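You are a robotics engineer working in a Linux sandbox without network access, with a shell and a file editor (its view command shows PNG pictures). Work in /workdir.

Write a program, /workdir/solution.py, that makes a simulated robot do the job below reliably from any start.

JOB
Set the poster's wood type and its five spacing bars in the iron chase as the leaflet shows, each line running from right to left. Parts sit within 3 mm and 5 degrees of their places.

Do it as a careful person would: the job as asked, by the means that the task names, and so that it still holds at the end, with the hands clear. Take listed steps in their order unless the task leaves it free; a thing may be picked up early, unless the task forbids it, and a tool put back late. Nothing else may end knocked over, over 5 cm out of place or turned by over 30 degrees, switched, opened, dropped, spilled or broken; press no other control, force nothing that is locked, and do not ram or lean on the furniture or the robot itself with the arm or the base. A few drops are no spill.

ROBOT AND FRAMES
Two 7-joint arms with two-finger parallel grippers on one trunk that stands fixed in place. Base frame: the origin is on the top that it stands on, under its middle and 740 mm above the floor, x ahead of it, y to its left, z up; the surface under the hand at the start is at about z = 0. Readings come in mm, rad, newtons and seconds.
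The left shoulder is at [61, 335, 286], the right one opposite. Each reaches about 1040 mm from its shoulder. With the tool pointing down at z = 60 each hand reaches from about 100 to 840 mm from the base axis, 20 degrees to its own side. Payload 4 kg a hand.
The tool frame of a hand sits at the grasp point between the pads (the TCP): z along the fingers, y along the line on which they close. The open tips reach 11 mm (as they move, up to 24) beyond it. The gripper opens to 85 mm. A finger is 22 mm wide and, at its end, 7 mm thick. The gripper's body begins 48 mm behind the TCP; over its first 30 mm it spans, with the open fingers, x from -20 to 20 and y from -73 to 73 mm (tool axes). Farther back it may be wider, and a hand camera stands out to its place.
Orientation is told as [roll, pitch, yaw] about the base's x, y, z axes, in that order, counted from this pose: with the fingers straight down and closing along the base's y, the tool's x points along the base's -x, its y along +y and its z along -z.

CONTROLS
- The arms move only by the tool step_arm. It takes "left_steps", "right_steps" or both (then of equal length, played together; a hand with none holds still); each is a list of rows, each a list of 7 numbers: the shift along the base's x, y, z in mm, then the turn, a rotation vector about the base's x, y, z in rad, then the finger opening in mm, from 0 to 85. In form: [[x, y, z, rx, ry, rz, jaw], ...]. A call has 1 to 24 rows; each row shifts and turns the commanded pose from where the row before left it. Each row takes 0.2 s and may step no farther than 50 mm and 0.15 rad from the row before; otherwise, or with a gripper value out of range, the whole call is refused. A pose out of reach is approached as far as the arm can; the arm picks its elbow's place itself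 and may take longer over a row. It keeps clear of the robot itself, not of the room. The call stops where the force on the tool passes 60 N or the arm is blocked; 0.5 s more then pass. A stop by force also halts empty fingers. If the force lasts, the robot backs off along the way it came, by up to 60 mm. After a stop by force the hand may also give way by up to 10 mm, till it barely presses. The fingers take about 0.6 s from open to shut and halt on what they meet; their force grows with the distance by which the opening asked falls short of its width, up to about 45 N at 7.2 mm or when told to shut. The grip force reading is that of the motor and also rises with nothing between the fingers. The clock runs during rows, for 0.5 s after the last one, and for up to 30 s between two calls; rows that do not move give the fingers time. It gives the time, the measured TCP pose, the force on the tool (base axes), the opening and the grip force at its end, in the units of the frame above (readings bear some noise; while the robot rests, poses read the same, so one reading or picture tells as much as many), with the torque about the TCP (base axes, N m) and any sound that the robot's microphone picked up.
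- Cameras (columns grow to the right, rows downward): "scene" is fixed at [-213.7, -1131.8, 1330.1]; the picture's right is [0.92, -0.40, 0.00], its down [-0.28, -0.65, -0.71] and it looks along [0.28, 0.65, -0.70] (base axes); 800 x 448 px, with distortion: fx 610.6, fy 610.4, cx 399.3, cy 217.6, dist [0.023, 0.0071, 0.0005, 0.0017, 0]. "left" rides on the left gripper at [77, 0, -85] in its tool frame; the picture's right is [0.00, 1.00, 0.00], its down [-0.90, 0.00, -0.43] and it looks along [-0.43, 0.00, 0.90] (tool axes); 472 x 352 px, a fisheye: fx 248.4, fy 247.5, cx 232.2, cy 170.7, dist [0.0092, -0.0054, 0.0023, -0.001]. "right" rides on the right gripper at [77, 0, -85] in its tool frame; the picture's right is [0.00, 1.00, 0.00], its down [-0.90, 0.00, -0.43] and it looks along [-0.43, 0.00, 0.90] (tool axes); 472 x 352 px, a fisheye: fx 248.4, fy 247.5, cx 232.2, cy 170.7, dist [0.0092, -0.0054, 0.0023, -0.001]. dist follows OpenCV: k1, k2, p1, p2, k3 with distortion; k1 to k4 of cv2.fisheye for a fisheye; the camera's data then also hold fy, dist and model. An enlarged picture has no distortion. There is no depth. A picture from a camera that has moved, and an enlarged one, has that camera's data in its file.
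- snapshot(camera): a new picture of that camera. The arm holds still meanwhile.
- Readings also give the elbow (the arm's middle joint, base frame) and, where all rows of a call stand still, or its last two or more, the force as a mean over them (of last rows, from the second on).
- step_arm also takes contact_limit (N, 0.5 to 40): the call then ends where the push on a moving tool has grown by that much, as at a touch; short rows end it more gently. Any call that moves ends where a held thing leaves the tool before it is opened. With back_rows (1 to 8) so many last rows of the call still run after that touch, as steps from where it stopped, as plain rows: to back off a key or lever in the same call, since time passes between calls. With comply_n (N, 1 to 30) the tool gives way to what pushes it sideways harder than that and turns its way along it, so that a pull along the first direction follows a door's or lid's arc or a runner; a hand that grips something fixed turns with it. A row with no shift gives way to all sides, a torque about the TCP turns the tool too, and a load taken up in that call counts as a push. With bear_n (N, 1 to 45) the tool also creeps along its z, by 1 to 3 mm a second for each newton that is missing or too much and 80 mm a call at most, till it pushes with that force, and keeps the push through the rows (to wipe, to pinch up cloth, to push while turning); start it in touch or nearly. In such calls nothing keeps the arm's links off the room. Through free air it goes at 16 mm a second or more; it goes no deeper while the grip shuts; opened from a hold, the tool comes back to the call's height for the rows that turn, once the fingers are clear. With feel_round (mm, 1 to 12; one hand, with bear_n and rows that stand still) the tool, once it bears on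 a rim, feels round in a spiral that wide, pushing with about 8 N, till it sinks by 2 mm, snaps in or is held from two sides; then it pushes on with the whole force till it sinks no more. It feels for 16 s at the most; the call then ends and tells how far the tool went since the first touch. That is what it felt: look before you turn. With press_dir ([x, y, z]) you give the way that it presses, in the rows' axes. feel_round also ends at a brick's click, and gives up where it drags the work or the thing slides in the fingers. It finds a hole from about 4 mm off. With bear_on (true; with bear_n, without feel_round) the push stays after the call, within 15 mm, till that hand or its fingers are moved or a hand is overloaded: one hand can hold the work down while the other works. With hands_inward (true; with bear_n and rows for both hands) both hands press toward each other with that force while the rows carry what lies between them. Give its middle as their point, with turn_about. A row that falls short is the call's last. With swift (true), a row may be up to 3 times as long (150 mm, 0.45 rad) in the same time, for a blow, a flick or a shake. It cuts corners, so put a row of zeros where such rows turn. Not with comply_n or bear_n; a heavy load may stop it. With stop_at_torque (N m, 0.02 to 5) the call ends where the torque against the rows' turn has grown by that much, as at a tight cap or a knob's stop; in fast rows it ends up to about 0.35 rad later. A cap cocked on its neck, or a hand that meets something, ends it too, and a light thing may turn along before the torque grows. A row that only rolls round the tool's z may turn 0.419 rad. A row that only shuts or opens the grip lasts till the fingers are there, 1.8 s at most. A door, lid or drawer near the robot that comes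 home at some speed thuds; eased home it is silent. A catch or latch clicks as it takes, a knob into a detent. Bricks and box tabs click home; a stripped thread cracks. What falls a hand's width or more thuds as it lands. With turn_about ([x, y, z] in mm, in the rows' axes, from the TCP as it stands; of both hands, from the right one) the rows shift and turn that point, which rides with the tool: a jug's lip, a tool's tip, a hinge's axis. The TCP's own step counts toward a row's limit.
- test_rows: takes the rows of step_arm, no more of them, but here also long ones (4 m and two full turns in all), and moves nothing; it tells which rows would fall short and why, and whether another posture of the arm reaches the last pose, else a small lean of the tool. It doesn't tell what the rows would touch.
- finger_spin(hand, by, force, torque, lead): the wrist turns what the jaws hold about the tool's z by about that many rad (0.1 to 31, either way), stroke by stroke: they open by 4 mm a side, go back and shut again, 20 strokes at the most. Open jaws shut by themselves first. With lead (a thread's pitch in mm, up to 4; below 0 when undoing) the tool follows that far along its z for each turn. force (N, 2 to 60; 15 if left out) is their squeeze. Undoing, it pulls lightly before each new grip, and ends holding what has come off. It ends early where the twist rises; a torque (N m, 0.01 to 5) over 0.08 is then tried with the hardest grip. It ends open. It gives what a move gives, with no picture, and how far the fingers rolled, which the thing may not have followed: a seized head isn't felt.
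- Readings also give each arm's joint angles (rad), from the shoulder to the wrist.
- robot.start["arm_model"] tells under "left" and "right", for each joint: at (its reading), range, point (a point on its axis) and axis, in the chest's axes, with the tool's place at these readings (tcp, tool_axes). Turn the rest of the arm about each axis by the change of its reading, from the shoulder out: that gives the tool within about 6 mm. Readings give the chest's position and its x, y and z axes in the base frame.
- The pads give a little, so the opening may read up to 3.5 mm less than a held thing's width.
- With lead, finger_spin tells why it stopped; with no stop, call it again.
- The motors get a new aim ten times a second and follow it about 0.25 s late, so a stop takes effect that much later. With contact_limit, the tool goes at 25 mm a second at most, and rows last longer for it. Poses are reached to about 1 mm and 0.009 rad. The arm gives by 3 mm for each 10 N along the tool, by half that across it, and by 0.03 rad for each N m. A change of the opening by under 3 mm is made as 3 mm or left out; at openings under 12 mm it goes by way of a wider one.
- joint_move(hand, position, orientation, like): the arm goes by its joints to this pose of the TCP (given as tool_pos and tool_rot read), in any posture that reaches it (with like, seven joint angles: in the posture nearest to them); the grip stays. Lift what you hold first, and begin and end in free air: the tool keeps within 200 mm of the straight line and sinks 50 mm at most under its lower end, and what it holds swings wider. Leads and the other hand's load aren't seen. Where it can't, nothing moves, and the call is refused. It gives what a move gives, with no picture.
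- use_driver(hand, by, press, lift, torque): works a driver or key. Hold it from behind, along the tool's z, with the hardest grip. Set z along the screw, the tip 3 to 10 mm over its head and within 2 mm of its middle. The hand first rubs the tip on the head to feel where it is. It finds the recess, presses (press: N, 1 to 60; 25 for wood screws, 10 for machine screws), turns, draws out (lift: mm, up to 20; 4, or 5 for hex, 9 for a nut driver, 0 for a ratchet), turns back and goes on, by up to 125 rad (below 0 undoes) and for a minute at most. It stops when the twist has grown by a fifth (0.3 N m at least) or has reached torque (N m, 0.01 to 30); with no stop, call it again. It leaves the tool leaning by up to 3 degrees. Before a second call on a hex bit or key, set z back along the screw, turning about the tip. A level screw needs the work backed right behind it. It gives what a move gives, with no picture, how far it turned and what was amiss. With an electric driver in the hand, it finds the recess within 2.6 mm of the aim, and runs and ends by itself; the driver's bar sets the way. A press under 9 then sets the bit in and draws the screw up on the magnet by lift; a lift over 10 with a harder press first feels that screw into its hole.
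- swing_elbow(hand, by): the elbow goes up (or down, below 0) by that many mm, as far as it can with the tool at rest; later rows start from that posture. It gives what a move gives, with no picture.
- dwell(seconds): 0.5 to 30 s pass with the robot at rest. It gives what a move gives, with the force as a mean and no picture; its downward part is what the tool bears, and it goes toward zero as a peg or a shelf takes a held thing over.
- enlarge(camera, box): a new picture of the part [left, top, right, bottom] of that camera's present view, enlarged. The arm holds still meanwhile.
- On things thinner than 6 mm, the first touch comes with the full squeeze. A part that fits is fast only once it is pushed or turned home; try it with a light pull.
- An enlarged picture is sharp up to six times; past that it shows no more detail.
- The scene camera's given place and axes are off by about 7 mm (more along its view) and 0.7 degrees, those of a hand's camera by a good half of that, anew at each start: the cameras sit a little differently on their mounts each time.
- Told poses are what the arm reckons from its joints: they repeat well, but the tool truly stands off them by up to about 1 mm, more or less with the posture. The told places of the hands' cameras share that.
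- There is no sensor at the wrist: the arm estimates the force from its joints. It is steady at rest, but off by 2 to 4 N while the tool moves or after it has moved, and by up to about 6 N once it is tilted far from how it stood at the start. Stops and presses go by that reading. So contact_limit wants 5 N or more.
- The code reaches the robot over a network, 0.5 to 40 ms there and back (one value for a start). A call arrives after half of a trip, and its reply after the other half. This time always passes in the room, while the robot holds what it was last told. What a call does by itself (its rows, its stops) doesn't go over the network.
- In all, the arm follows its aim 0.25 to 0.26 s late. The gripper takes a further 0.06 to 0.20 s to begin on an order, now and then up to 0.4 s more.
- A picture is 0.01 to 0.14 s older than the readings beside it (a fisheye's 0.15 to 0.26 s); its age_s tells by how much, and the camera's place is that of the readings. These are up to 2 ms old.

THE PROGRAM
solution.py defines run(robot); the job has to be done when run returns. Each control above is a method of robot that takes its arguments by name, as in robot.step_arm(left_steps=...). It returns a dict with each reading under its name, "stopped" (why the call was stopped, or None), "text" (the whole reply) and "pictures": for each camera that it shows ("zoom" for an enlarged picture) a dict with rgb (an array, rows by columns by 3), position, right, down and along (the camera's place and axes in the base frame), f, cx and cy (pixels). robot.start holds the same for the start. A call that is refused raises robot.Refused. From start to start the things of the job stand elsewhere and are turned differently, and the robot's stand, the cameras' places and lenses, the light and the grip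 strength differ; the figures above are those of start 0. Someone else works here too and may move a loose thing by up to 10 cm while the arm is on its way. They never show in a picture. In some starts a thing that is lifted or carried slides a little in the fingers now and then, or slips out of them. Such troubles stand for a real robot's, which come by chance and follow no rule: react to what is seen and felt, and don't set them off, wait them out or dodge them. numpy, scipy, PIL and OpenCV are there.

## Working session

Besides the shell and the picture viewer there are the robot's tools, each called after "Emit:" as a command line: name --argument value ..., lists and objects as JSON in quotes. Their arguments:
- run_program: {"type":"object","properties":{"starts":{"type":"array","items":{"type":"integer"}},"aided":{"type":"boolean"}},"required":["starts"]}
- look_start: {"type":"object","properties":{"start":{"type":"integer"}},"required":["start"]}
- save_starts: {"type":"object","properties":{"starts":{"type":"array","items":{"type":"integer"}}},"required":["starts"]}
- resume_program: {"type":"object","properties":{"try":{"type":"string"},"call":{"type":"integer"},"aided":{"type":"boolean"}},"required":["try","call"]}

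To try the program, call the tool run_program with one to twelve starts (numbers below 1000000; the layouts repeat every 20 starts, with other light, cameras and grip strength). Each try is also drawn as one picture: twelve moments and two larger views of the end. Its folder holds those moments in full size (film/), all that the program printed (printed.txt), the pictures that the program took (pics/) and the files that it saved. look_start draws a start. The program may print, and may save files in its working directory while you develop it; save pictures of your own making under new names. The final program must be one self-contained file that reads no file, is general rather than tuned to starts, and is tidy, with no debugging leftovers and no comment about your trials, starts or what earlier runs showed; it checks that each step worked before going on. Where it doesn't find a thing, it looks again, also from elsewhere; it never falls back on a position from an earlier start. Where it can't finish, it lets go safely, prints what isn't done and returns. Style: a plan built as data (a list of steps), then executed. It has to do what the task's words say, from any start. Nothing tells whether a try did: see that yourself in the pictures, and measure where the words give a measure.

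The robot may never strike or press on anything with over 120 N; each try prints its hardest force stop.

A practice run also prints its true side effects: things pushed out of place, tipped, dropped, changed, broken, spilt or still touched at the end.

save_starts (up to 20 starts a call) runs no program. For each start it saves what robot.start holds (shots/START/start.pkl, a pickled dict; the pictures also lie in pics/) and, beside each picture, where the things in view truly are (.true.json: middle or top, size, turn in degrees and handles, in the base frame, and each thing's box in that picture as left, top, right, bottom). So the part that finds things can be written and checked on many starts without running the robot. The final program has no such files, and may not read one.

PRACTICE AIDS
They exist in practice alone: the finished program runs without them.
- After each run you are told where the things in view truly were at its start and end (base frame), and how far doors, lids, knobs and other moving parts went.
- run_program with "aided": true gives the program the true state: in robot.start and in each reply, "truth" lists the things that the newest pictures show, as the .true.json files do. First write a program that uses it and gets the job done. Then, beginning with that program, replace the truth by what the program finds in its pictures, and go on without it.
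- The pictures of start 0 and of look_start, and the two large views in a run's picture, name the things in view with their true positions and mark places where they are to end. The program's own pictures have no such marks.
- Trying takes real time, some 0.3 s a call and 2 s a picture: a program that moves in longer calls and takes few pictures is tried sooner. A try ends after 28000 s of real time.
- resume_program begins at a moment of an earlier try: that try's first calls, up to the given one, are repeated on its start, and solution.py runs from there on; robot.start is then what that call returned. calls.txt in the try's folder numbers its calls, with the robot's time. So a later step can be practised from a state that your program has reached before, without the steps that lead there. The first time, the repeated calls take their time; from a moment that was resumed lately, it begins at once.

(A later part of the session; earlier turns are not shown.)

```bash
cd /workdir && cat src/60_job.py
```

```text
# ---------------------------------------------------------------- the job

TOUCH = 6.0                     # N
SQUEEZE = 8.0                   # the jaws are told to close by this much past a part's width
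GOOD = 0.75                     # the share of the job's tolerance beyond which a set part is corrected
TRIES = 20                      # actions and setbacks allowed for one step
HIGH = 150.0                    # a TCP at this height clears anything on the board


class Job(Bench):
    def __init__(self, robot):
        super().__init__()
        self.arms = [Arm(robot, side) for side in ("left", "right")]
        self.busy = None
        self.calibrated = set()
        self.surveys = 0
        self.vain_searches = 0
        self.tries = Counter()
        self.doubted = []           # parts that a close look didn't confirm
        self.vouched = set()        # steps whose parts were confirmed from several close views
        self.last_held = None       # where a part was when it was last in a hand
        self.random = np.random.default_rng(0)

    # ------------------------------------------------------------ sharing the bench

    def stand_by(self, arm):
        arm.travel(level(*(arm.shoulder[:2] + (300, 0)), HIGH, -2), HIGH)

    def park(self, arm):
        heading = np.sign(arm.shoulder[1]) * 1.2
        x, y = arm.shoulder[:2] + 390 * np.array([np.cos(heading), np.sin(heading)])
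        if np.linalg.norm(arm.tool[:2, 3] - (x, y)) > 60:
            self.stand_by(arm)
            arm.travel(level(x, y, HIGH + 50, heading - 2), HIGH)

    def use(self, arm):
        """Give this arm the bench; the other one stands aside."""
        if self.busy is not arm:
            for other in self.arms:
                if other is not arm:
                    self.park(other)
            self.busy = arm
            self.stand_by(arm)
        return arm

    def busy_first(self):
        return sorted(self.arms, key=lambda arm: arm is not self.busy)

    # ------------------------------------------------------------ looking

    def overview(self):
        """Pictures of the whole work area; each survey takes them from other places."""
        shift = (0, 60, -60)[self.surveys % 3]
        self.surveys += 1
        shots = []
        for arm in self.busy_first():
            self.use(arm)
            arm.jaw = OPEN
            for y in np.sign(arm.shoulder[1]) * np.array([430, 260, 90]) + shift:
                arm.travel(arm.looking_from((350, y, 305), -np.pi / 2, 0.2), HIGH)
                shots.append(arm.shoot([(x, y + dy, 0) for x in (120, 300, 490) for dy in (-125, 110)]))
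        return shots

    def survey(self):
        """Find the board, the chase and all parts anew."""
        shots = self.overview()
        chase = find_chase([shot.view() for shot in shots], SIZE["board"][2])
        if chase is None:
            raise Trouble("the chase isn't in view")
        turned = self.chase is not None and abs(wrap(yaw_of(chase) - yaw_of(self.chase))) > np.pi / 2
        height = chase[2, 3] if self.chase is None else self.board_z
        self.chase = level(chase[0, 3], chase[1, 3], height, yaw_of(chase) + np.pi * turned)
        for arm in self.busy_first():
            if arm not in self.calibrated:
                self.calibrate(self.use(arm))
                self.calibrated.add(arm)
        unseen = self.inspect(self.busy) if self.placed else []
        views = [shot.view() for shot in shots]
        self.list_parts(views)
        while self.missing() and self.search(views):
            pass
        for step in reversed(unseen):
            if not self.strays():       # else a stray may merely hide it
                self.last_held = Part(step.kind, self.chase @ self.placed.pop(step))
                self.search(views)
        self.vain_searches = self.vain_searches + 1 if self.missing() else 0
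        if 0 < self.vain_searches < 3 and not self.strays():
            raise Trouble(f"not found: {', '.join(self.missing())}")

    def list_parts(self, views):
        """The parts that stand on the board, with those known from before that are now half hidden."""
        self.board = find_board(views, self.board_z) if self.board is None else self.board
        if self.board is None:
            raise Trouble("the board isn't in view")
        before = [part for part in self.loose if part not in self.doubted and self.stands_on_board(part)]
        self.loose = [part for part in find_parts(views, self.ground.box, [box_of("chase", self.chase)])
                      if not any(other.kind == part.kind and np.linalg.norm(other.middle - part.middle) < 4
                                 for other in self.doubted)]
        self.doubted = []
        for part in before:
            if part.kind in self.missing() and not any(overlap(part.box, other.box, -3) for other in self.loose):
                if any(fit_part(view, part.kind, part.pose, (1.5, 1.5, 1, 0.002, 0.002, 0.02)).quality > 0.45
                       for view in best_views(views, part.kind, part.pose)):
                    self.loose.append(part)

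    def look_round(self, place, radius):
        """Slanting pictures of a place from up to four sides."""
        arm = self.use(min(self.arms, key=lambda arm: abs(np.linalg.norm(place[:2] - arm.shoulder[:2]) - 430)))
        arm.jaw = OPEN
        arm.rise(HIGH)
        heading = np.arctan2(*(place - arm.shoulder)[1::-1])
        frame = [(place[0] + x, place[1] + y, self.board_z + 15) for x in (-radius, radius) for y in (-radius, radius)]
        views = []
        for roll in (1.1, 2.5, 3.8, 5.1):
            yaw = heading - roll
            pose = arm.looking_from(carry(level(*place[:2], 0, yaw), (-125, 0, 240)), yaw, -0.1)
            if arm.can_follow(pose):
                arm.travel(pose, HIGH - 20)
                views.append(arm.shoot(frame).view())
        return views

    def search(self, overview):
        """Look closely for a missing part where it was last held, and where the overview shows something unknown."""
        kinds = sorted(set(self.missing()))
        radius = 75 if all(kind in GLYPHS for kind in kinds) else 115
        places = oddities([Clues(view, self) for view in overview], self)
        if self.last_held and self.last_held.kind in kinds:
            hint = self.last_held.middle
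            places = [hint] + [place for place in places if np.linalg.norm((place - hint)[:2]) > 40]
        for place in places:
            clues = [Clues(view, self) for view in self.look_round(place, radius)]
            if len(clues) < 3:
                continue
            rating, part = max((find_stray(clues, self, kind, self.random) for kind in kinds), key=lambda pair: pair[0])
            if rating > FOUND - 0.06 and np.linalg.norm((part.middle - place)[:2]) > 45:
                clues += [Clues(view, self) for view in self.look_round(part.middle, radius)]
                rating, part = find_stray(clues, self, part.kind, self.random)
            if rating > FOUND:
                self.adopt(part)
                return True
        return False

    def adopt(self, part):
        """Take note of a found part: as set, where it lies flat at the next free place for it, else as loose."""
        step = next(step for step in PLAN if step.kind == part.kind and step not in self.placed)
        self.facing(part)
        pose = inverse(self.chase) @ part.pose
        near = np.linalg.norm(pose[:2, 3] - (step.x, step.y)) < (3 if part.kind in GLYPHS else STANDOFF + 6)
        if near and tilt_of(pose) < 0.08 and pose[2, 3] < CHASE_FLOOR + 2 and abs(yaw_of(pose)) < 0.08:
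            self.placed[step] = pose
            self.vouched.add(step)
        else:
            self.loose.append(part)

    def vantage(self, arm, turn=0.0, pitch=0.0):
        """A pose from which the camera sees the whole chase past the fingers."""
        flats = [self.chase @ level(0, 0, 0, turn + flip) for flip in (0, np.pi)]
        poses = [arm.looking_from(carry(flat, (-70 + 150 * pitch, 0, 270)), yaw_of(flat), pitch) for flat in flats]
        return min(poses, key=lambda pose: abs(arm.roll(pose) - 2.2))

    def calibrate(self, arm):
        """Find how the camera truly sits on the hand, from views of the chase and one touch of its floor."""
        given, seen = arm.mount, []

        def sight(points, spread):
            shot = arm.shoot(points)
            view = shot.view()
            fit = fit_loose(view, "chase", self.chase, (spread, spread, spread, 0.01, 0.01, 0.02))
            if fit.quality < 0.75:
                raise Trouble("the chase isn't where it was")
            seen.append((shot.tool, inverse(view.pose) @ fit.pose))
            self.chase = upright(fit.pose)

        def solve(floor=None):
            def misfit(x):
                mount, chase = given @ pose_of(x[:3], x[3:6]), level(*x[6:])
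                errors = [inverse(chase) @ tool @ mount @ sighting for tool, sighting in seen]
                felt = (seen[-1][0] @ mount @ seen[-1][1])[2, 3] + CHASE_FLOOR - floor if floor else 0.0
                return np.concatenate([e[:3, 3] / 0.5 for e in errors] + [turn_of(e) / 0.002 for e in errors]
                                      + [[felt / 0.1], x[:3] / 5, x[3:6] / 0.015])

            solution = least_squares(misfit, np.r_[np.zeros(6), self.chase[:3, 3], yaw_of(self.chase)])
            if np.abs(solution.fun).max() > 6:
                raise Trouble("the views of the chase don't agree")
            arm.mount = given @ pose_of(solution.x[:3], solution.x[3:6])
            self.chase = level(*solution.x[6:])

        arm.jaw = OPEN
        for turn, pitch in ((-np.pi / 2, 0), (-np.pi / 4, 0), (0, 0.4), (0, 0)):
            arm.travel(self.vantage(arm, turn, pitch), HIGH)
            sight(around("chase", self.chase, 12), 4)
        solve()
        over = level(*self.chase[:3, 3], yaw_of(arm.aim))
        arm.jaw = TYPE_LENGTH
        arm.move(raised(over, 50))
        if arm.move(raised(over, 14), pace=2, touch=TOUCH):
            raise Trouble("the chase's floor wasn't felt")
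        floor = arm.tool[2, 3] - tip_reach(arm.opening)
        arm.move(raised(over, 75), rest=2)
        sight(None, 1.2)
        solve(floor)

    def fit_chase(self, view, spread, boxes=(), riders=()):
        """Where this picture shows the chase."""
        fit = fit_part(view, "chase", self.chase, spread, self.boxes()[4:] + list(boxes), riders=riders)
        if fit.quality < 0.65:
            raise Trouble("the chase isn't where it was")
        self.chase = upright(fit.pose)
        return fit.pose

    def inspect(self, arm):
        """Look at the chase from above and measure all that has been set in it. Returns what doesn't show."""
        arm.travel(self.vantage(arm), self.clear_height())
        arm.set_jaw(OPEN)
        view = arm.shoot(around("chase", self.chase, 8)).view()
        chase = self.fit_chase(view, (2.5, 2.5, 1.5, 0.005, 0.005, 0.015))
        unseen = []
        for step, pose in self.placed.items():
            guess = level(*pose[:2, 3], CHASE_FLOOR, yaw_of(pose))
            fit = fit_part(view, step.kind, chase @ guess, (2, 2, 0.1, 0.001, 0.001, 0.03), self.chase_boxes(step))
            if fit.quality > 0.62:
                self.placed[step] = inverse(chase) @ fit.pose
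            elif step not in self.vouched:
                unseen.append(step)
        return unseen

    def look_in_hand(self, grip):
        """Measure how the part sits between the fingers. False where it doesn't show there."""
        arm, kind = grip.arm, grip.kind
        guess = arm.tool @ inverse(grip.hold)
        view = arm.shoot(around(kind, guess, 10)).view()
        closing = np.abs(grip.hold[:3, 1]) > 0.7
        spread = np.r_[np.where(closing, 0.8, 1.5), np.where(closing, 0.03 if kind in GLYPHS else 0.01, 0.006)]
        fits = [fit_part(view, kind, raised(guess, -sunk), spread * widen) for sunk, widen in ((0, 1), (4, 2), (8, 2))]
        fit = max(fits, key=lambda fit: fit.quality + 0.1 * (fit is fits[0]))
        if fit.quality > 0.55:
            grip.hold = inverse(fit.pose) @ arm.tool
        return fit.quality > 0.55

    # ------------------------------------------------------------ taking and putting down

    def facing(self, part):
        """A part that looks the same both ways round is taken the way that needs the least turn."""
        if part.kind in SYMMETRIC and abs(wrap(yaw_of(part.pose) - yaw_of(self.chase))) > np.pi / 2:
            part.pose = part.pose @ level(0, 0, 0, np.pi)

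    @staticmethod
    def backed_off(tool, by):
        """The pose drawn back as nearly upward as the plane of the pads allows."""
        way = np.cross(tool[:3, 1], np.cross((0, 0, 1), tool[:3, 1]))
        return pose_of(by * way / np.linalg.norm(way)) @ tool

    def carry_height(self, grip, *tools):
        """The TCP's height for carrying a part, turned as at these poses."""
        tools += tuple(upright(tool) for tool in tools if tilt_of(tool) > 0.6)
        return self.clear_height(max(tool[2, 3] - corners_of(box_of(grip.kind, tool @ inverse(grip.hold)))[:, 2].min()
                                     + 10 * tilt_of(tool) for tool in tools))

    def take(self, part, grip):
        """Look at the part from close by, grip it and lift it."""
        arm = self.use(grip.arm)
        arm.jaw = grip.width + 14
        arm.travel(self.backed_off(part.pose @ grip.hold, 60), self.clear_height(30))
        if not part.searched:
            view = arm.shoot(around(part.kind, part.pose, 12)).view()
            fit = fit_loose(view, part.kind, part.pose, (3, 3, 1, 0.003, 0.003, 0.04), self.boxes(part))
            if fit.quality < 0.65:
                self.doubted.append(part)
                raise Trouble(f"the {part.kind} isn't where it was")
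            part.pose = upright(fit.pose)
        tool = part.pose @ grip.hold
        arm.jaw = grip.width + 10
        arm.move(self.backed_off(tool, 26))
        if not arm.move(tool, pace=5, touch=TOUCH + 2) and np.linalg.norm((arm.tool - tool)[:3, 3]) > 1.5:
            raise Trouble(f"a finger met something beside the {part.kind}")
        arm.set_jaw(grip.width - SQUEEZE)
        self.last_held = part
        grip.hold = inverse(part.pose) @ arm.tool
        if abs(arm.opening - grip.width + 0.7) > 3.5 or not (part.searched or self.look_in_hand(grip)):
            arm.set_jaw(grip.width + 10)
            raise Trouble(f"the fingers didn't close on the {part.kind} as planned")
        arm.holding = grip
        self.loose.remove(part)
        arm.rise(self.carry_height(grip, arm.tool))

    def can_carry(self, part, grip, spot):
        """Ask the robot whether the arm could bring the part from where it is to the spot."""
        take, put = part.pose @ grip.hold, spot @ grip.hold
        height = self.carry_height(grip, take, put)
        self.use(grip.arm).rise(height)
        return grip.arm.can_follow(*way_between(grip.arm.aim, take, height), *way_between(take, put, height))

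    def put_down(self, grip, spot):
        arm = grip.arm
        tool = spot @ grip.hold
        arm.travel(raised(tool, 16), self.carry_height(grip, arm.tool, tool))
        arm.move(raised(tool, -4), pace=2, touch=TOUCH)
        self.last_held = Part(grip.kind, spot)
        self.loose.append(self.last_held)
        arm.let_go(10)
        arm.move(self.backed_off(arm.aim, 45), pace=20)

    def resting_places(self, part):
        """Lists of poses to put a part down in, the most useful first: ready to be set, upright, lying."""
        step = next(step for step in PLAN if step.kind == part.kind and step not in self.placed)
        spots = self.free_spots(part)
        if self.tries[step] > 3:
            self.random.shuffle(spots)
        upright, *lying = rests_of(part.kind)
        others = [other for other in self.loose if other is not part]
        before, self.loose = self.loose, others
        ready = [spot for spot in spots if abs(wrap(yaw_of(spot) - yaw_of(self.chase))) < 0.1
                 and any(any(self.setting_grips(arm, step, Part(part.kind, spot))) for arm in self.arms)]
        self.loose = before
        return ready, [spot @ upright for spot in spots], [spot @ rest for spot in spots[:24] for rest in lying]

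    def move_aside(self, part):
        """Move a part to a free spot on the board, turning it upright as far as one grip allows."""
        grips = {arm: list(self.moving_grips(arm, part)) for arm in self.arms}
        if part.searched:
            for choice in grips.values():
                choice.sort(key=lambda grip: tilt_of(part.pose @ grip.hold) + self.random.uniform(0, 0.5))
        for spots in self.resting_places(part):
            for arm in self.busy_first():
                plans = ((grip, spot) for grip in grips[arm]
                         for spot in islice((spot for spot in spots if self.can_put(grip, spot, part)), 3))
                for grip, spot in islice(plans, 15):
                    if self.can_carry(part, grip, spot):
                        self.take(part, grip)
                        self.put_down(grip, spot)
                        return
        raise Trouble(f"no grip reaches the {part.kind}")

    # ------------------------------------------------------------ setting

    def hover(self, grip, over):
        """Hold the part over a pose in the chase; see it and the chase from there. Returns the chase's pose."""
        arm = grip.arm
        height = self.carry_height(grip, arm.tool)
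        arm.travel(at_least(self.chase @ over @ grip.hold, height), height)
        if not self.look_in_hand(grip) or tilt_of(grip.hold) > 0.2:
            raise Trouble(f"the {grip.kind} has shifted in the fingers")
        held = box_of(grip.kind, arm.tool @ inverse(grip.hold))
        riders = [(other.kind, pose) for other, pose in self.placed.items()]
        return self.fit_chase(arm.shoot().view(), (1.5, 1.5, 1, 0.003, 0.003, 0.008), [held], riders)

    def lower_bar(self, step, grip):
        """Lower a bar, one end first, a finger's thickness short of its place. False where it caught."""
        arm, toward = grip.arm, np.array(step.toward, float)
        lengthwise = np.array([abs(toward[1]), abs(toward[0]), 0])
        length = SIZE[step.kind] @ lengthwise
        ends = (-CHASE_WELL[1] / 2, CHASE_WELL[1] / 2) if step.kind == "short bar" else self.room_for(step)[:2]
        play = np.clip((ends[1] - ends[0] - length) / 2, 0.3, 1.0)
        centre = np.r_[(step.x, step.y) - STANDOFF * toward, CHASE_FLOOR] + lengthwise * np.mean(ends)
        chase = self.hover(grip, pose_of(centre))
        hinge = pose_of(lengthwise * length / 2)

        def tool(shift, height, slope=0.0):
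            dipped = hinge @ pose_of(turn=np.cross((0, 0, 1), lengthwise) * slope) @ inverse(hinge)
            return chase @ pose_of(centre + lengthwise * shift + (0, 0, height)) @ dipped @ grip.hold

        slope, rim = 8 / length, SIZE["chase"][2] - CHASE_FLOOR
        arm.move(tool(-2.5, rim + 3, slope))
        arm.settle(tool(-2.5, rim + 3, slope), 0.5)
        way = tool(-2.5, rim - 4, slope), tool(play, rim - 4, slope), tool(play, rim - 4), tool(0, 4)
        return arm.move(*way, pace=2, touch=TOUCH + 3) and self.seat(step, grip, chase, tool(0, -1))

    def lower_type(self, step, grip):
        """Lower a block a little clear of its neighbours, then close it up. False where it caught."""
        arm, half = grip.arm, SIZE[step.kind][0] / 2
        left, right, on_left = self.room_for(step)
        x = min(step.x + step.bias, right - half + 0.3)
        between_bars = any(other.kind == "long bar" and 0 < step.y - other.y < LINE_Y + 1 for other in self.placed)
        y, clear_y = (step.y + GAP, 0) if between_bars else (step.y + 0.3, -2)
        snug = x - half - left < 3.5
        if snug:
            x = (left + right) / 2 if on_left in GLYPHS else max(right - half - 0.2, left + half + 1)
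        clear_x = 0 if snug and on_left in GLYPHS else -2
        chase = self.hover(grip, level(x, y, CHASE_FLOOR))

        def tool(offset_x, offset_y, height):
            return chase @ level(x + offset_x, y + offset_y, CHASE_FLOOR + height) @ grip.hold

        tips = corners_of(gripper_boxes(inverse(chase) @ tool(0, 0, 0), grip.width)[1])[:, 2].min()
        lowest = max(-0.5, CHASE_FLOOR + SIZE["long bar"][2] + 0.3 - tips)
        # Where a bar is close on the left, the block closes up to the right before it comes down beside that bar.
        way = [tool(clear_x, clear_y, BAR + 2), tool(0, clear_y, BAR + 2)] if snug else []
        way += [tool(0 if snug else clear_x, clear_y, lowest + 1.5)]
        arm.move(tool(clear_x, clear_y, TYPE_HEIGHT + 1))
        arm.settle(tool(clear_x, clear_y, TYPE_HEIGHT + 1))
        if not arm.move(*way, pace=2 if snug else 3, touch=TOUCH):
            return False
        arm.move(tool(0, 0, lowest + 1.5), pace=1, touch=TOUCH + 3)
        return self.seat(step, grip, chase, tool(0, 0, lowest))

    def seat(self, step, grip, chase, tool):
        """Lower the part the last bit, let go and lift the fingers clear. False where it didn't go down."""
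        arm = grip.arm
        arm.move(tool, pace=1.5, touch=TOUCH)
        pose = inverse(chase) @ arm.tool @ inverse(grip.hold)
        if pose[2, 3] > CHASE_FLOOR + 7:
            return False
        self.placed[step] = pose
        arm.let_go(5)
        arm.move(raised(arm.aim, 24), pace=10)
        return True

    def set_part(self, step, grip):
        """Bring the held part into the chase; where it catches, lift it and look again."""
        arm = grip.arm
        for _ in range(3):
            if (self.lower_type if step.kind in GLYPHS else self.lower_bar)(step, grip):
                return
            arm.rise(self.carry_height(grip, arm.tool), pace=8)
        raise Trouble(f"the {step.kind} catches on the way in")

    def push_home(self, step):
        """Slide a bar to its place with the edges of both open fingers. False where they have no room."""
        toward, spread, back = np.array([*step.toward, 0.0]), 64.0, (BAR + PAD_WIDTH) / 2
        now = self.placed[step][:3, 3] * (1, 1, 0)
        home = now + toward * (toward[:2] @ ((step.x, step.y) - now[:2]) + (2 if step.x == step.y == 0 else 1) * GAP)
        start = now - toward * (back + 3.5)

        def tool(point, height, yaw):
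            return self.chase @ level(point[0], point[1], CHASE_FLOOR + height + tip_reach(spread), yaw)

        yaws = np.arctan2(*step.toward[::-1]) + np.array([0, np.pi])
        ways = [(arm, yaw) for arm in self.busy_first()
                for yaw in sorted(yaws, key=lambda yaw: abs(arm.roll(tool(start, 0, yaw)) - arm.roll(arm.aim)))
                if arm.reaches(tool(start, 3, yaw), tool(home - toward * back, 3, yaw), tool(start, 40, yaw))
                and self.free_for(tool(start, 3, yaw), (spread,))]
        if not ways:
            return False
        arm, yaw = ways[0]
        self.use(arm).rise(self.clear_height())
        arm.jaw = spread
        arm.travel(tool(start, TYPE_HEIGHT + 4, yaw), self.clear_height())
        if not arm.move(tool(start, 3, yaw), pace=5, touch=TOUCH + 2):
            raise Trouble(f"a finger met something beside the {step.kind}")
        arm.move(tool(home - toward * (back - 1.5), 3, yaw), pace=2, touch=2 * TOUCH)
        reached = carry(inverse(self.chase), arm.tool[:3, 3]) + toward * back
        self.placed[step] = level(*(now + toward * (toward @ (reached - now)))[:2], CHASE_FLOOR)
        arm.move(tool(reached - toward * (back + 4), 3, yaw), rest=1)
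        arm.move(raised(arm.aim, TYPE_HEIGHT + 4))
        return True

    def correct(self, step):
        """Push a bar on that stopped short; take anything else out, to be set again."""
        short = np.dot(step.toward, (step.x, step.y) - self.placed[step][:2, 3])
        if step.kind not in GLYPHS and short > 0 and self.push_home(step):
            return
        part = Part(step.kind, self.chase @ self.placed.pop(step), searched=True)
        self.loose.append(part)
        self.vouched.discard(step)
        if not any(any(self.moving_grips(arm, part)) for arm in self.arms):
            self.placed[step] = inverse(self.chase) @ self.loose.pop().pose
            self.tries[step] = TRIES

    def work_on(self, step):
        """Take the next action toward having this step done."""
        if self.strays():
            self.move_aside(max(self.strays(), key=lambda part: part.middle[2]))
            self.recover()
            self.survey()
            return
        if step in self.placed:
            self.correct(step)
        else:
            parts = [part for part in self.loose if part.kind == step.kind]
            if not parts:
                raise Trouble(f"no {step.kind} is in view")
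            for part in parts:
                self.facing(part)
            vary = 50 * max(self.tries[step] - 3, 0)    # after setbacks, other grips get their turn
            options = sorted(((cost + 60 * (arm is not self.busy) + self.random.uniform(0, vary), part, grip)
                              for part in parts for arm in self.arms for cost, grip in self.setting_grips(arm, step, part)),
                             key=lambda option: option[0])
            part, grip = next(((part, grip) for _, part, grip in options if self.can_carry(part, grip, self.chase @ step.slot)),
                              (parts[self.tries[step] % len(parts)], None))
            if grip is None:
                self.move_aside(part)
                return
            self.take(part, grip)
            self.set_part(step, grip)
            if step.kind not in GLYPHS:
                self.push_home(step)
        unseen = self.inspect(self.busy)
        if unseen:
            raise Trouble(f"not seen in the chase: {', '.join(map(str, unseen))}")

    # ------------------------------------------------------------ carrying out the plan

    def recover(self):
        """Get the busy hand empty and clear of everything."""
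        arm = self.busy
        if arm is None:
            return
        if arm.lost:
            self.last_held, arm.lost = arm.lost, None
        grip = arm.holding
        if grip:
            arm.rise(self.carry_height(grip, arm.tool), pace=10)
            held = Part(grip.kind, arm.tool @ inverse(grip.hold))
            spots = [spot for spots in self.resting_places(held) for spot in spots if self.can_put(grip, spot, None)]
            if not spots:
                raise Trouble(f"there is no room to put the {grip.kind} down")
            self.put_down(grip, spots[0])
        elif arm.opening > 12:
            arm.set_jaw(max(arm.jaw, arm.opening + 5))
        with suppress(Trouble):
            clear = self.backed_off(arm.aim, 30 * (arm.aim[2, 3] < 80))
            arm.move(clear, at_least(clear, HIGH - 20), upright(at_least(clear, HIGH)), pace=20)
        arm.unwind()

    def next_step(self):
        """The first step of the plan that isn't done. A set part that can't be bettered is left as it is."""
        return next((step for step in PLAN if step not in self.placed
                     or self.error(step) > GOOD and self.tries[step] < TRIES - 6), None)

    def execute(self):
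        troubled = True
        while (step := self.next_step()) and self.tries[step] < TRIES:
            self.tries[step] += 1
            try:
                if troubled:
                    self.recover()
                    self.survey()
                    troubled = False
                else:
                    self.work_on(step)
            except Trouble as trouble:
                print(f"{step}: {trouble}")
                troubled = True

    def finish(self):
        """Let go, stand clear and tell what isn't done."""
        for action in (self.recover, *(partial(self.park, arm) for arm in self.busy_first())):
            try:
                action()
            except Trouble as trouble:
                print(trouble)
        undone = [str(step) for step in PLAN if step not in self.placed or self.error(step) > 1]
        print("Not done: " + ", ".join(undone) if undone else "All parts are set.")


def run(robot):
    job = Job(robot)
    job.execute()
    job.finish()
```

```bash
cd /workdir && cat src/10_models.py src/20_vision.py
```

```text
"""Set a poster's wood type and spacing bars in the iron chase, as the leaflet shows.

Lengths are in mm, angles in rad, poses are 4x4 matrices in the base frame. A part's own frame
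lies in the middle of its foot: X to the reader's right, Y to the top of the poster, Z up.
"""
from collections import Counter
from contextlib import suppress
from dataclasses import dataclass
from functools import partial
from itertools import islice, product

import cv2
import numpy as np
from scipy.optimize import least_squares
from scipy.spatial.transform import Rotation

# ---------------------------------------------------------------- the parts

TYPE_WIDTH = {"A": 33.7, "T": 26.7, "E": 25.7, "L": 24.7, "I": 15.7, "R": 28.7, "O": 29.7, "U": 27.7, "V": 30.7,
              "!": 11.7}
TYPE_LENGTH, TYPE_BODY, TYPE_HEIGHT = 45.0, 21.0, 24.0
BAR, GAP = 15.75, 0.5
SIZE = {"board": (900.0, 300.0, 12.0), "chase": (249.0, 171.0, 21.0),
        "short bar": (BAR, 138.7, 16.0), "long bar": (183.8, BAR, 16.0),
        **{kind: (width, TYPE_LENGTH, TYPE_BODY) for kind, width in TYPE_WIDTH.items()}}
CHASE_WELL, CHASE_FLOOR = (217.3, 139.7), 5.0
SYMMETRIC = ("chase", "short bar", "long bar", "I", "O")
PAD_WIDTH, FINGER = 22.0, 12.4  # a finger's width, and its thickness a little above its end


def arc(centre_y, half_x, half_y, start, end):
    """Points on a slightly squared ellipse, from one angle to another in degrees."""
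    angles = np.radians(np.linspace(start, end, abs(end - start) // 15 + 1))
    x, y = (np.sign(v) * np.abs(v) ** 0.9 for v in (np.cos(angles), np.sin(angles)))
    return list(zip(half_x * x, centre_y + half_y * y))


# The mirrored faces of the type; the ink lies to the left of each outline.
GLYPHS = {
    "A": [[(14.8, -20), (3.6, 20), (-3.6, 20), (-14.8, -20), (-8.8, -20), (-5.9, -9.8), (5.9, -9.8), (8.8, -20)],
          [(-4.3, -3.4), (0, 13.3), (4.3, -3.4)]],
    "T": [[(-2.85, -20), (2.85, -20), (2.85, 13.6), (11.5, 13.6), (11.5, 20), (-11.5, 20), (-11.5, 13.6),
           (-2.85, 13.6)]],
    "E": [[(11, -20), (11, 20), (-10, 20), (-10, 13.6), (5.3, 13.6), (5.3, 3.4), (-8.9, 3.4), (-8.9, -3),
           (5.3, -3), (5.3, -13.6), (-11, -13.6), (-11, -20)]],
    "L": [[(-10.5, -20), (10.5, -20), (10.5, 20), (4.7, 20), (4.7, -13.6), (-10.5, -13.6)]],
    "I": [[(4.5, -20), (4.5, 20), (-4.5, 20), (-4.5, -20)]],
    "R": [[(12.4, -20), (12.4, 20), (-1, 20), (-6.2, 18.9), (-8.5, 17.3), (-10.3, 14.2), (-11.2, 11), (-11.2, 7),
           (-10.5, 3), (-8.4, -1.1), (-5.5, -3.6), (-12.4, -20), (-6.4, -20), (-0.2, -4.9), (6.7, -4.9), (6.7, -20)],
          [(6.6, 1.7), (-1, 1.7), (-3.9, 2.7), (-5.3, 4.8), (-5.3, 10.3), (-4.2, 12.3), (-1.2, 13.6), (6.6, 13.6)]],
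    "O": [arc(0, 13, 19.9, 0, 345), arc(0, 7.6, 13.7, 345, 0)],
    "U": [arc(-6, 11.85, 13.9, 180, 360) + [(11.85, 20), (6.3, 20)] + arc(-5, 6.3, 8.6, 360, 180)
          + [(-6.3, 20), (-11.85, 20)]],
    "V": [[(-2.9, -20), (2.9, -20), (13.4, 20), (7.5, 20), (0, -12.5), (-7.5, 20), (-13.4, 20)]],
    "!": [[(3.9, -20), (3.9, -12.3), (-3.9, -12.3), (-3.9, -20)], [(3.2, -8.1), (4, 20), (-4, 20), (-3.2, -8.1)]],
}


def height_of(kind):
    return TYPE_HEIGHT if kind in GLYPHS else SIZE[kind][2]


def inked(kind, points):
    """Which of these XY points of a type block lie on its raised letter."""
    inside = np.zeros(points.shape[:-1], bool)
    x, y = points[..., 0], points[..., 1]
    for outline in GLYPHS[kind]:
        for (x0, y0), (x1, y1) in zip(outline, outline[1:] + outline[:1]):
            if y0 != y1:
                inside ^= ((y0 > y) != (y1 > y)) & (x < x0 + (y - y0) * (x1 - x0) / (y1 - y0))
    return inside


# ---------------------------------------------------------------- poses


def pose_of(position=(0, 0, 0), turn=(0, 0, 0)):
    pose = np.eye(4)
    pose[:3, :3] = Rotation.from_rotvec(turn).as_matrix()
    pose[:3, 3] = position
    return pose


def level(x, y, z, yaw=0.0):
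    return pose_of((x, y, z), (0, 0, yaw))


def carry(pose, points):
    return np.asarray(points, float) @ pose[:3, :3].T + pose[:3, 3]


def inverse(pose):
    return np.linalg.inv(pose)


def turn_of(pose):
    return Rotation.from_matrix(pose[:3, :3]).as_rotvec()


def yaw_of(pose):
    return float(np.arctan2(pose[1, 0] - pose[0, 1], pose[0, 0] + pose[1, 1]))


def tilt_of(pose):
    return float(np.arccos(np.clip(pose[2, 2], -1, 1)))


def wrap(angle, period=2 * np.pi):
    return (angle + period / 2) % period - period / 2


def box_of(kind, pose):
    """A part's bounds as (pose, low corner, high corner)."""
    x, y, _ = SIZE[kind]
    return pose, np.array([-x / 2, -y / 2, 0]), np.array([x / 2, y / 2, height_of(kind)])


def corners_of(box):
    pose, low, high = box
    return carry(pose, [(x, y, z) for x in (low[0], high[0]) for y in (low[1], high[1]) for z in (low[2], high[2])])


def overlap(first, second, margin=0.0):
    """Whether two boxes come within about `margin` of each other (separating axes)."""
    a, b = first[0][:3, :3].T, second[0][:3, :3].T
    axes = np.vstack([a, b, np.cross(a[:, None], b[None]).reshape(-1, 3)])
    lengths = np.linalg.norm(axes, axis=1)
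    axes = axes[lengths > 0.05] / lengths[lengths > 0.05, None]
    p, q = corners_of(first) @ axes.T, corners_of(second) @ axes.T
    return bool(np.all((p.min(0) < q.max(0) + margin) & (q.min(0) < p.max(0) + margin)))


def rim_boxes(pose):
    (x, y, z), (well_x, well_y) = SIZE["chase"], CHASE_WELL
    spans = [(-x, -y, -well_x, y), (well_x, -y, x, y), (-x, -y, x, -well_y), (-x, well_y, x, y)]
    return [(pose, np.array([x0 / 2, y0 / 2, 0]), np.array([x1 / 2, y1 / 2, z])) for x0, y0, x1, y1 in spans]


def tip_reach(opening):
    """How far the finger tips reach beyond the TCP."""
    return float(np.interp(opening, (0, 16, 30, 45, 52, 65, 85), (24, 24.3, 23.7, 21.9, 20.6, 17.7, 11.3)))


def gripper_boxes(tool, opening):
    """Pads, knuckles, links and body of a gripper; `tool` has z up and the camera on its -x side."""
    half, tip = opening / 2, -tip_reach(opening)
    boxes = [(tool, np.array([-20, -75, 48]), np.array([20, 75, 78]))]
    for x, y0, y1, z in ((11, half, half + 7.2, tip), (11, half, half + FINGER, tip + 5), (14, half, half + 17, tip + 24),
                         (20, half - 2, 75, tip + 34)):
        boxes += [(tool, np.array([-x, y0, z]), np.array([x, y1, 48])),
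                  (tool, np.array([-x, -y1, z]), np.array([x, -y0, 48]))]
    return boxes


def wrist_boxes(tool):
    """The wrist and the camera, which matter where the hand leans."""
    return [(tool, np.array([-40, -46, 78]), np.array([56, 46, 310])),
            (tool, np.array([-98, -20, 80]), np.array([-40, 20, 175]))]


# ---------------------------------------------------------------- pictures

INK, BRINK, IRON, WOOD, CREASE = range(5)     # sorts of edges; a brink is ink against whatever lies behind the block


class View:
    """A picture with the pose of its camera and the boxes of the gripper that stands in it."""

    def __init__(self, picture, pose, gripper=()):
        self.rgb = cv2.GaussianBlur(picture["rgb"].astype(np.float32), (0, 0), 0.7)
        self.pose, self.gripper = pose, list(gripper)
        self.focal = np.array([picture["f"], picture.get("fy", picture["f"])], float)
        self.centre = np.array([picture["cx"], picture["cy"]], float)
        self.fisheye = np.array(picture["dist"], float) if picture.get("model") == "fisheye" else None

    @property
    def eye(self):
        return self.pose[:3, 3]

    def project(self, points):
        local = (points - self.eye) @ self.pose[:3, :3]
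        if self.fisheye is None:
            return local[..., :2] / np.maximum(local[..., 2:], 1) * self.focal + self.centre
        off_axis = np.maximum(np.linalg.norm(local[..., :2], axis=-1, keepdims=True), 1e-9)
        angle = np.arctan2(off_axis, local[..., 2:])
        bent = angle * (1 + sum(k * angle ** (2 * i + 2) for i, k in enumerate(self.fisheye)))
        return local[..., :2] / off_axis * bent * self.focal + self.centre

    def sample(self, pixels):
        pixels = pixels.astype(np.float32)
        return cv2.remap(self.rgb, pixels[..., 0], pixels[..., 1], cv2.INTER_LINEAR, borderMode=cv2.BORDER_REPLICATE)

    def shows(self, points, boxes=(), margin=0.8):
        """Which points lie in the picture with no box between them and the camera."""
        pixels = self.project(points)
        seen = np.all((pixels > 4) & (pixels < np.array(self.rgb.shape[1::-1]) - 5), axis=-1)
        if self.fisheye is not None:
            seen &= np.linalg.norm((pixels - self.centre) / self.focal, axis=-1) < 0.95
        for pose, low, high in self.gripper + list(boxes):
            eye = (self.eye - pose[:3, 3]) @ pose[:3, :3]
            ray = (points - self.eye) @ pose[:3, :3] + 1e-9
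            a, b = (low - margin - eye) / ray, (high + margin - eye) / ray
            enter, leave = np.minimum(a, b).max(axis=-1), np.maximum(a, b).min(axis=-1)
            seen &= ~((enter < leave) & (enter < 0.985) & (leave > 0))
        return seen

    def pixel_size(self, point):
        return float(np.linalg.norm(point - self.eye) / self.focal[0])


def warmth(rgb):
    """Wood is warm in light and shade alike; ink and iron are not."""
    return (rgb[..., 0] - rgb[..., 2]) / (rgb[..., 0] + rgb[..., 2] + 16)


def inkiness(rgb):
    """High on ink, be it dark or glossy grey; low on wood."""
    return -np.log(np.clip(rgb[..., 0] - rgb[..., 2], 10, 90) + 15) - np.log(rgb[..., 0] + 30)


def redness(rgb):
    red, green, blue = np.moveaxis(np.log(rgb + 10), -1, 0)
    return (red + blue) / 2 - green


def along(start, end, spacing, margin):
    length = np.linalg.norm(end - start)
    count = max(1, int((length - 2 * margin) / spacing))
    inset = min(margin / length, 0.4)
    share = inset + (1 - 2 * inset) * (np.arange(count) + 0.5) / count
    return start + share[:, None] * (end - start), np.tile((end - start) / length, (count, 1))


def model_edges(kind, eye):
    """Samples on the edges seen from `eye` (part frame): points, directions, outward normals, sorts."""
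    found = []

    def add(points, directions, outward, sort):
        found.append((points, directions, np.tile(outward, (len(points), 1)), np.full(len(points), sort)))

    x, y, z = SIZE[kind]
    low, high = np.array([-x / 2, -y / 2, 0]), np.array([x / 2, y / 2, z])
    spacing = 1.6 if kind in GLYPHS else 3.0
    for axis in range(3):
        for sides in ((0, 0), (0, 1), (1, 0), (1, 1)):
            start, outward, facing = low.copy(), np.zeros(3), 0
            for other, side in zip(((axis + 1) % 3, (axis + 2) % 3), sides):
                start[other], outward[other] = (high if side else low)[other], 2 * side - 1
                facing += int((eye[other] - start[other]) * outward[other] > 0)
            if facing:
                end = start.copy()
                end[axis] = high[axis]
                sort = CREASE if facing == 2 else IRON if kind == "chase" else WOOD
                add(*along(start, end, spacing if high[axis] - low[axis] > 50 else 1.6, 1.5), outward, sort)
    if kind == "chase":
        ring = np.array([(1, 1), (-1, 1), (-1, -1), (1, -1)]) * CHASE_WELL / 2
        for a, b in zip(ring, np.roll(ring, -1, axis=0)):
            add(*along(np.r_[a, z], np.r_[b, z], spacing, 3), np.r_[-(a + b), 0], CREASE)
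    for outline in GLYPHS.get(kind, ()) if eye[2] > TYPE_HEIGHT + 5 else ():
        for a, b in zip(np.array(outline, float), np.roll(outline, -1, axis=0)):
            outward = np.array([b[1] - a[1], a[0] - b[0], 0]) / np.linalg.norm(b - a)
            wall_seen = outward[:2] @ (eye[:2] - a) > 0
            top = TYPE_BODY if wall_seen else TYPE_HEIGHT
            points, directions = along(np.r_[a, top], np.r_[b, top], 1.2, 0.8)
            beside = points + 0.9 * outward
            other = TYPE_BODY + TYPE_HEIGHT - top
            through = beside + (eye - beside) * ((other - top) / (eye[2] - top))
            free = ~inked(kind, through) & ~inked(kind, beside)
            on_block = wall_seen | np.all(np.abs(through[:, :2]) < high[:2] + 0.3, axis=1)
            for chosen, sort in ((free & on_block, INK), (free & ~on_block, BRINK)):
                add(points[chosen], directions[chosen], outward, sort)
    return [np.concatenate(column) for column in zip(*found)]


def joint_edges(kind, eye, riders):
    """The edges of a part, and those of the (kind, pose) `riders` that lie in it."""
    found = [model_edges(kind, eye)]
    for rider, pose in riders:
        points, directions, outward, sorts = model_edges(rider, carry(inverse(pose), eye))
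        keep = sorts <= BRINK if rider in GLYPHS else sorts == WOOD
        turn = pose[:3, :3].T
        found.append((carry(pose, points[keep]), directions[keep] @ turn, outward[keep] @ turn, sorts[keep]))
    return [np.concatenate(column) for column in zip(*found)]


@dataclass
class Match:
    """Edge samples of a part, each with the pixel where the picture shows that edge."""
    view: View
    points: np.ndarray
    directions: np.ndarray
    normals: np.ndarray
    pixels: np.ndarray
    weights: np.ndarray
    sorts: np.ndarray

    def misses(self, pose):
        return np.sum((self.view.project(carry(pose, self.points)) - self.pixels) * self.normals, axis=1)


def match_edges(view, kind, pose, radius, boxes=(), creases=True, riders=()):
    """Search across each model edge, up to `radius` pixels, for the step in colour that belongs there."""
    points, directions, outward, sorts = joint_edges(kind, carry(inverse(pose), view.eye), riders)
    keep = view.shows(carry(pose, points), boxes) & (creases | (sorts != CREASE))
    if keep.sum() < 8:
        return None
    points, directions, outward, sorts = points[keep], directions[keep], outward[keep], sorts[keep]
    pixels = view.project(carry(pose, points))
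    tangents = view.project(carry(pose, points + 0.1 * directions)) - pixels
    tangents /= np.linalg.norm(tangents, axis=1, keepdims=True) + 1e-12
    normals = tangents[:, ::-1] * (1, -1)
    normals *= np.where(np.sum((view.project(carry(pose, points + 0.1 * outward)) - pixels) * normals, 1) < 0, -1, 1)[:, None]

    pad, shifts = 5, (-1.5, 0, 1.5) if kind in GLYPHS or riders else (-3, -1.5, 0, 1.5, 3)
    steps = np.arange(-int(2 * radius) - pad, int(2 * radius) + pad + 1) / 2
    lines = pixels[:, None] + steps[:, None] * normals[:, None]
    profile = sum(view.sample(lines + shift * tangents[:, None]) for shift in shifts) / len(shifts)
    slope = np.linalg.norm(profile[:, 2:] - profile[:, :-2], axis=2)[:, pad - 2:2 - pad]
    inner, outer = profile[:, :-2 * pad], profile[:, 2 * pad:]
    warmer = warmth(inner) - warmth(outer)
    brighter = np.log((inner.sum(2) + 30) / (outer.sum(2) + 30))
    sort = sorts[:, None]
    wooden = np.clip((warmth(inner) - 0.06) / 0.08, 0, 1)
    stands_out = np.maximum(warmer / 0.04, brighter / 0.2)
    if kind == "short bar":
        stands_out = np.maximum(stands_out, (redness(inner) - redness(outer)) / 0.06)
    gate = np.select([sort <= BRINK, sort == IRON, sort == WOOD],
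                     [(inkiness(inner) - inkiness(outer)) / 0.6, -brighter / 0.4, wooden * np.clip(0.3 + stands_out, 0, 1)],
                     0.6 if kind == "chase" else 0.6 * wooden).clip(0, 1)
    before, here, after = slope[:, :-2], slope[:, 1:-1], slope[:, 2:]
    contrast = here / (profile[:, pad:-pad].mean(2) + 40)
    strength = gate * np.clip((contrast - 0.012) / 0.1, 0, 1) * ((here >= before) & (here > after))
    offsets = steps[pad:-pad]
    best = np.argmax(strength * contrast ** 0.3 * np.exp(-0.5 * (offsets / radius) ** 2), axis=1)
    at = np.arange(len(points)), best
    fraction = 0.25 * (before[at] - after[at]) / np.minimum(before[at] - 2 * here[at] + after[at], -1e-6)
    found = pixels + (offsets[best] + np.clip(fraction, -0.25, 0.25))[:, None] * normals
    return Match(view, points, directions, normals, found, strength[at], sorts)


@dataclass
class Fit:
    """`quality` is the share of the edges that the picture confirms."""
    pose: np.ndarray
    quality: float


def fit_part(view, kind, guess, spread, boxes=(), search=None, riders=()):
    """Refine a pose by its edges. `spread`: how far the guess may be off along and about the part's axes."""
    spread = np.array(spread, float)
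    pivot = pose_of((0, 0, height_of(kind) / 2))
    pixel = view.pixel_size(guess[:3, 3])

    def posed(change):
        return guess @ pivot @ pose_of(change[:3], change[3:]) @ inverse(pivot)

    change = np.zeros(6)
    search = 2.5 * spread[:2].max() if search is None else search
    for share in (1, 0.6, 0.3, 0.15, 0, 0):
        radius = max(2.0, share * search / pixel)
        match = match_edges(view, kind, posed(change), radius, boxes, share < 0.5, riders)
        if match is None:
            return Fit(guess, 0.0)
        base = match.misses(posed(change))
        slopes = np.stack([(match.misses(posed(change + 1e-4 * unit)) - base) / 1e-4 for unit in np.eye(6)], axis=1)
        step, scale = np.zeros(6), radius / 4
        for widen in (3, 2, 1, 1, 1):
            trust = match.weights / (1 + ((base + slopes @ step) / (widen * scale)) ** 2) / (3 * scale) ** 2
            step = -np.linalg.solve((slopes.T * trust) @ slopes + np.diag(spread ** -2.0),
                                    (slopes.T * trust) @ base + change / spread ** 2)
        change = change + step
    good = (np.abs(match.misses(posed(change))) < max(1.0, 0.42 / pixel)) * np.clip(3 * match.weights, 0, 1)

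    def confirmed(telling):
        shares = [good[telling].sum() / max(telling.sum(), 15)]
        for axis in range(2) if kind != "chase" or spread[0] > 2 else ():
            across = telling & (np.abs(match.directions[:, 1 - axis]) > 0.5)
            shares.append(2 * good[across].sum() / max(across.sum(), 6))
        return float(min(shares))

    if kind == "chase" or (match.sorts == INK).sum() > 10:
        return Fit(posed(change), confirmed(match.sorts == (IRON if kind == "chase" else INK)))
    return Fit(posed(change), max(confirmed(match.sorts == WOOD), confirmed(match.points[:, 2] == SIZE[kind][2])))


def fit_loose(view, kind, guess, spread, boxes=()):
    """Like fit_part, but tried from several places: a bar's ends and the chase's rims are easily mistaken."""
    if kind == "chase":
        shifts = [(x, y, 0) for x in (0, -9, 9) for y in (0, -9, 9)]
    else:
        shifts = np.outer((0,) if kind in GLYPHS else (0, -6, 6), np.eye(3)[np.argmax(SIZE[kind])])
    fits = [fit_part(view, kind, guess @ pose_of(shift), spread, boxes, search=5) for shift in shifts]
    return max(fits, key=lambda fit: round(fit.quality, 1))


def likeness(view, kind, pose, boxes=()):
    """How well the ink on a block's face agrees with this letter: a correlation, 1 at best."""
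    x, y = (np.linspace(0.7 - size / 2, size / 2 - 0.7, int(size * 1.5)) for size in SIZE[kind][:2])
    face = np.stack(np.broadcast_arrays(x, y[:, None], TYPE_BODY), axis=-1)
    eye = carry(inverse(pose), view.eye)
    rays = (eye - face) / max(eye[2] - TYPE_BODY, 1) * (TYPE_HEIGHT - TYPE_BODY)
    expected = np.any([inked(kind, face + share * rays) for share in (0, 0.5, 1)], axis=0)
    shown = view.shows(carry(pose, face), boxes)
    if min((shown & expected).sum(), (shown & ~expected).sum()) < 30:
        return 0.0
    return float(np.corrcoef(expected[shown], inkiness(view.sample(view.project(carry(pose, face))))[shown])[0, 1])
```

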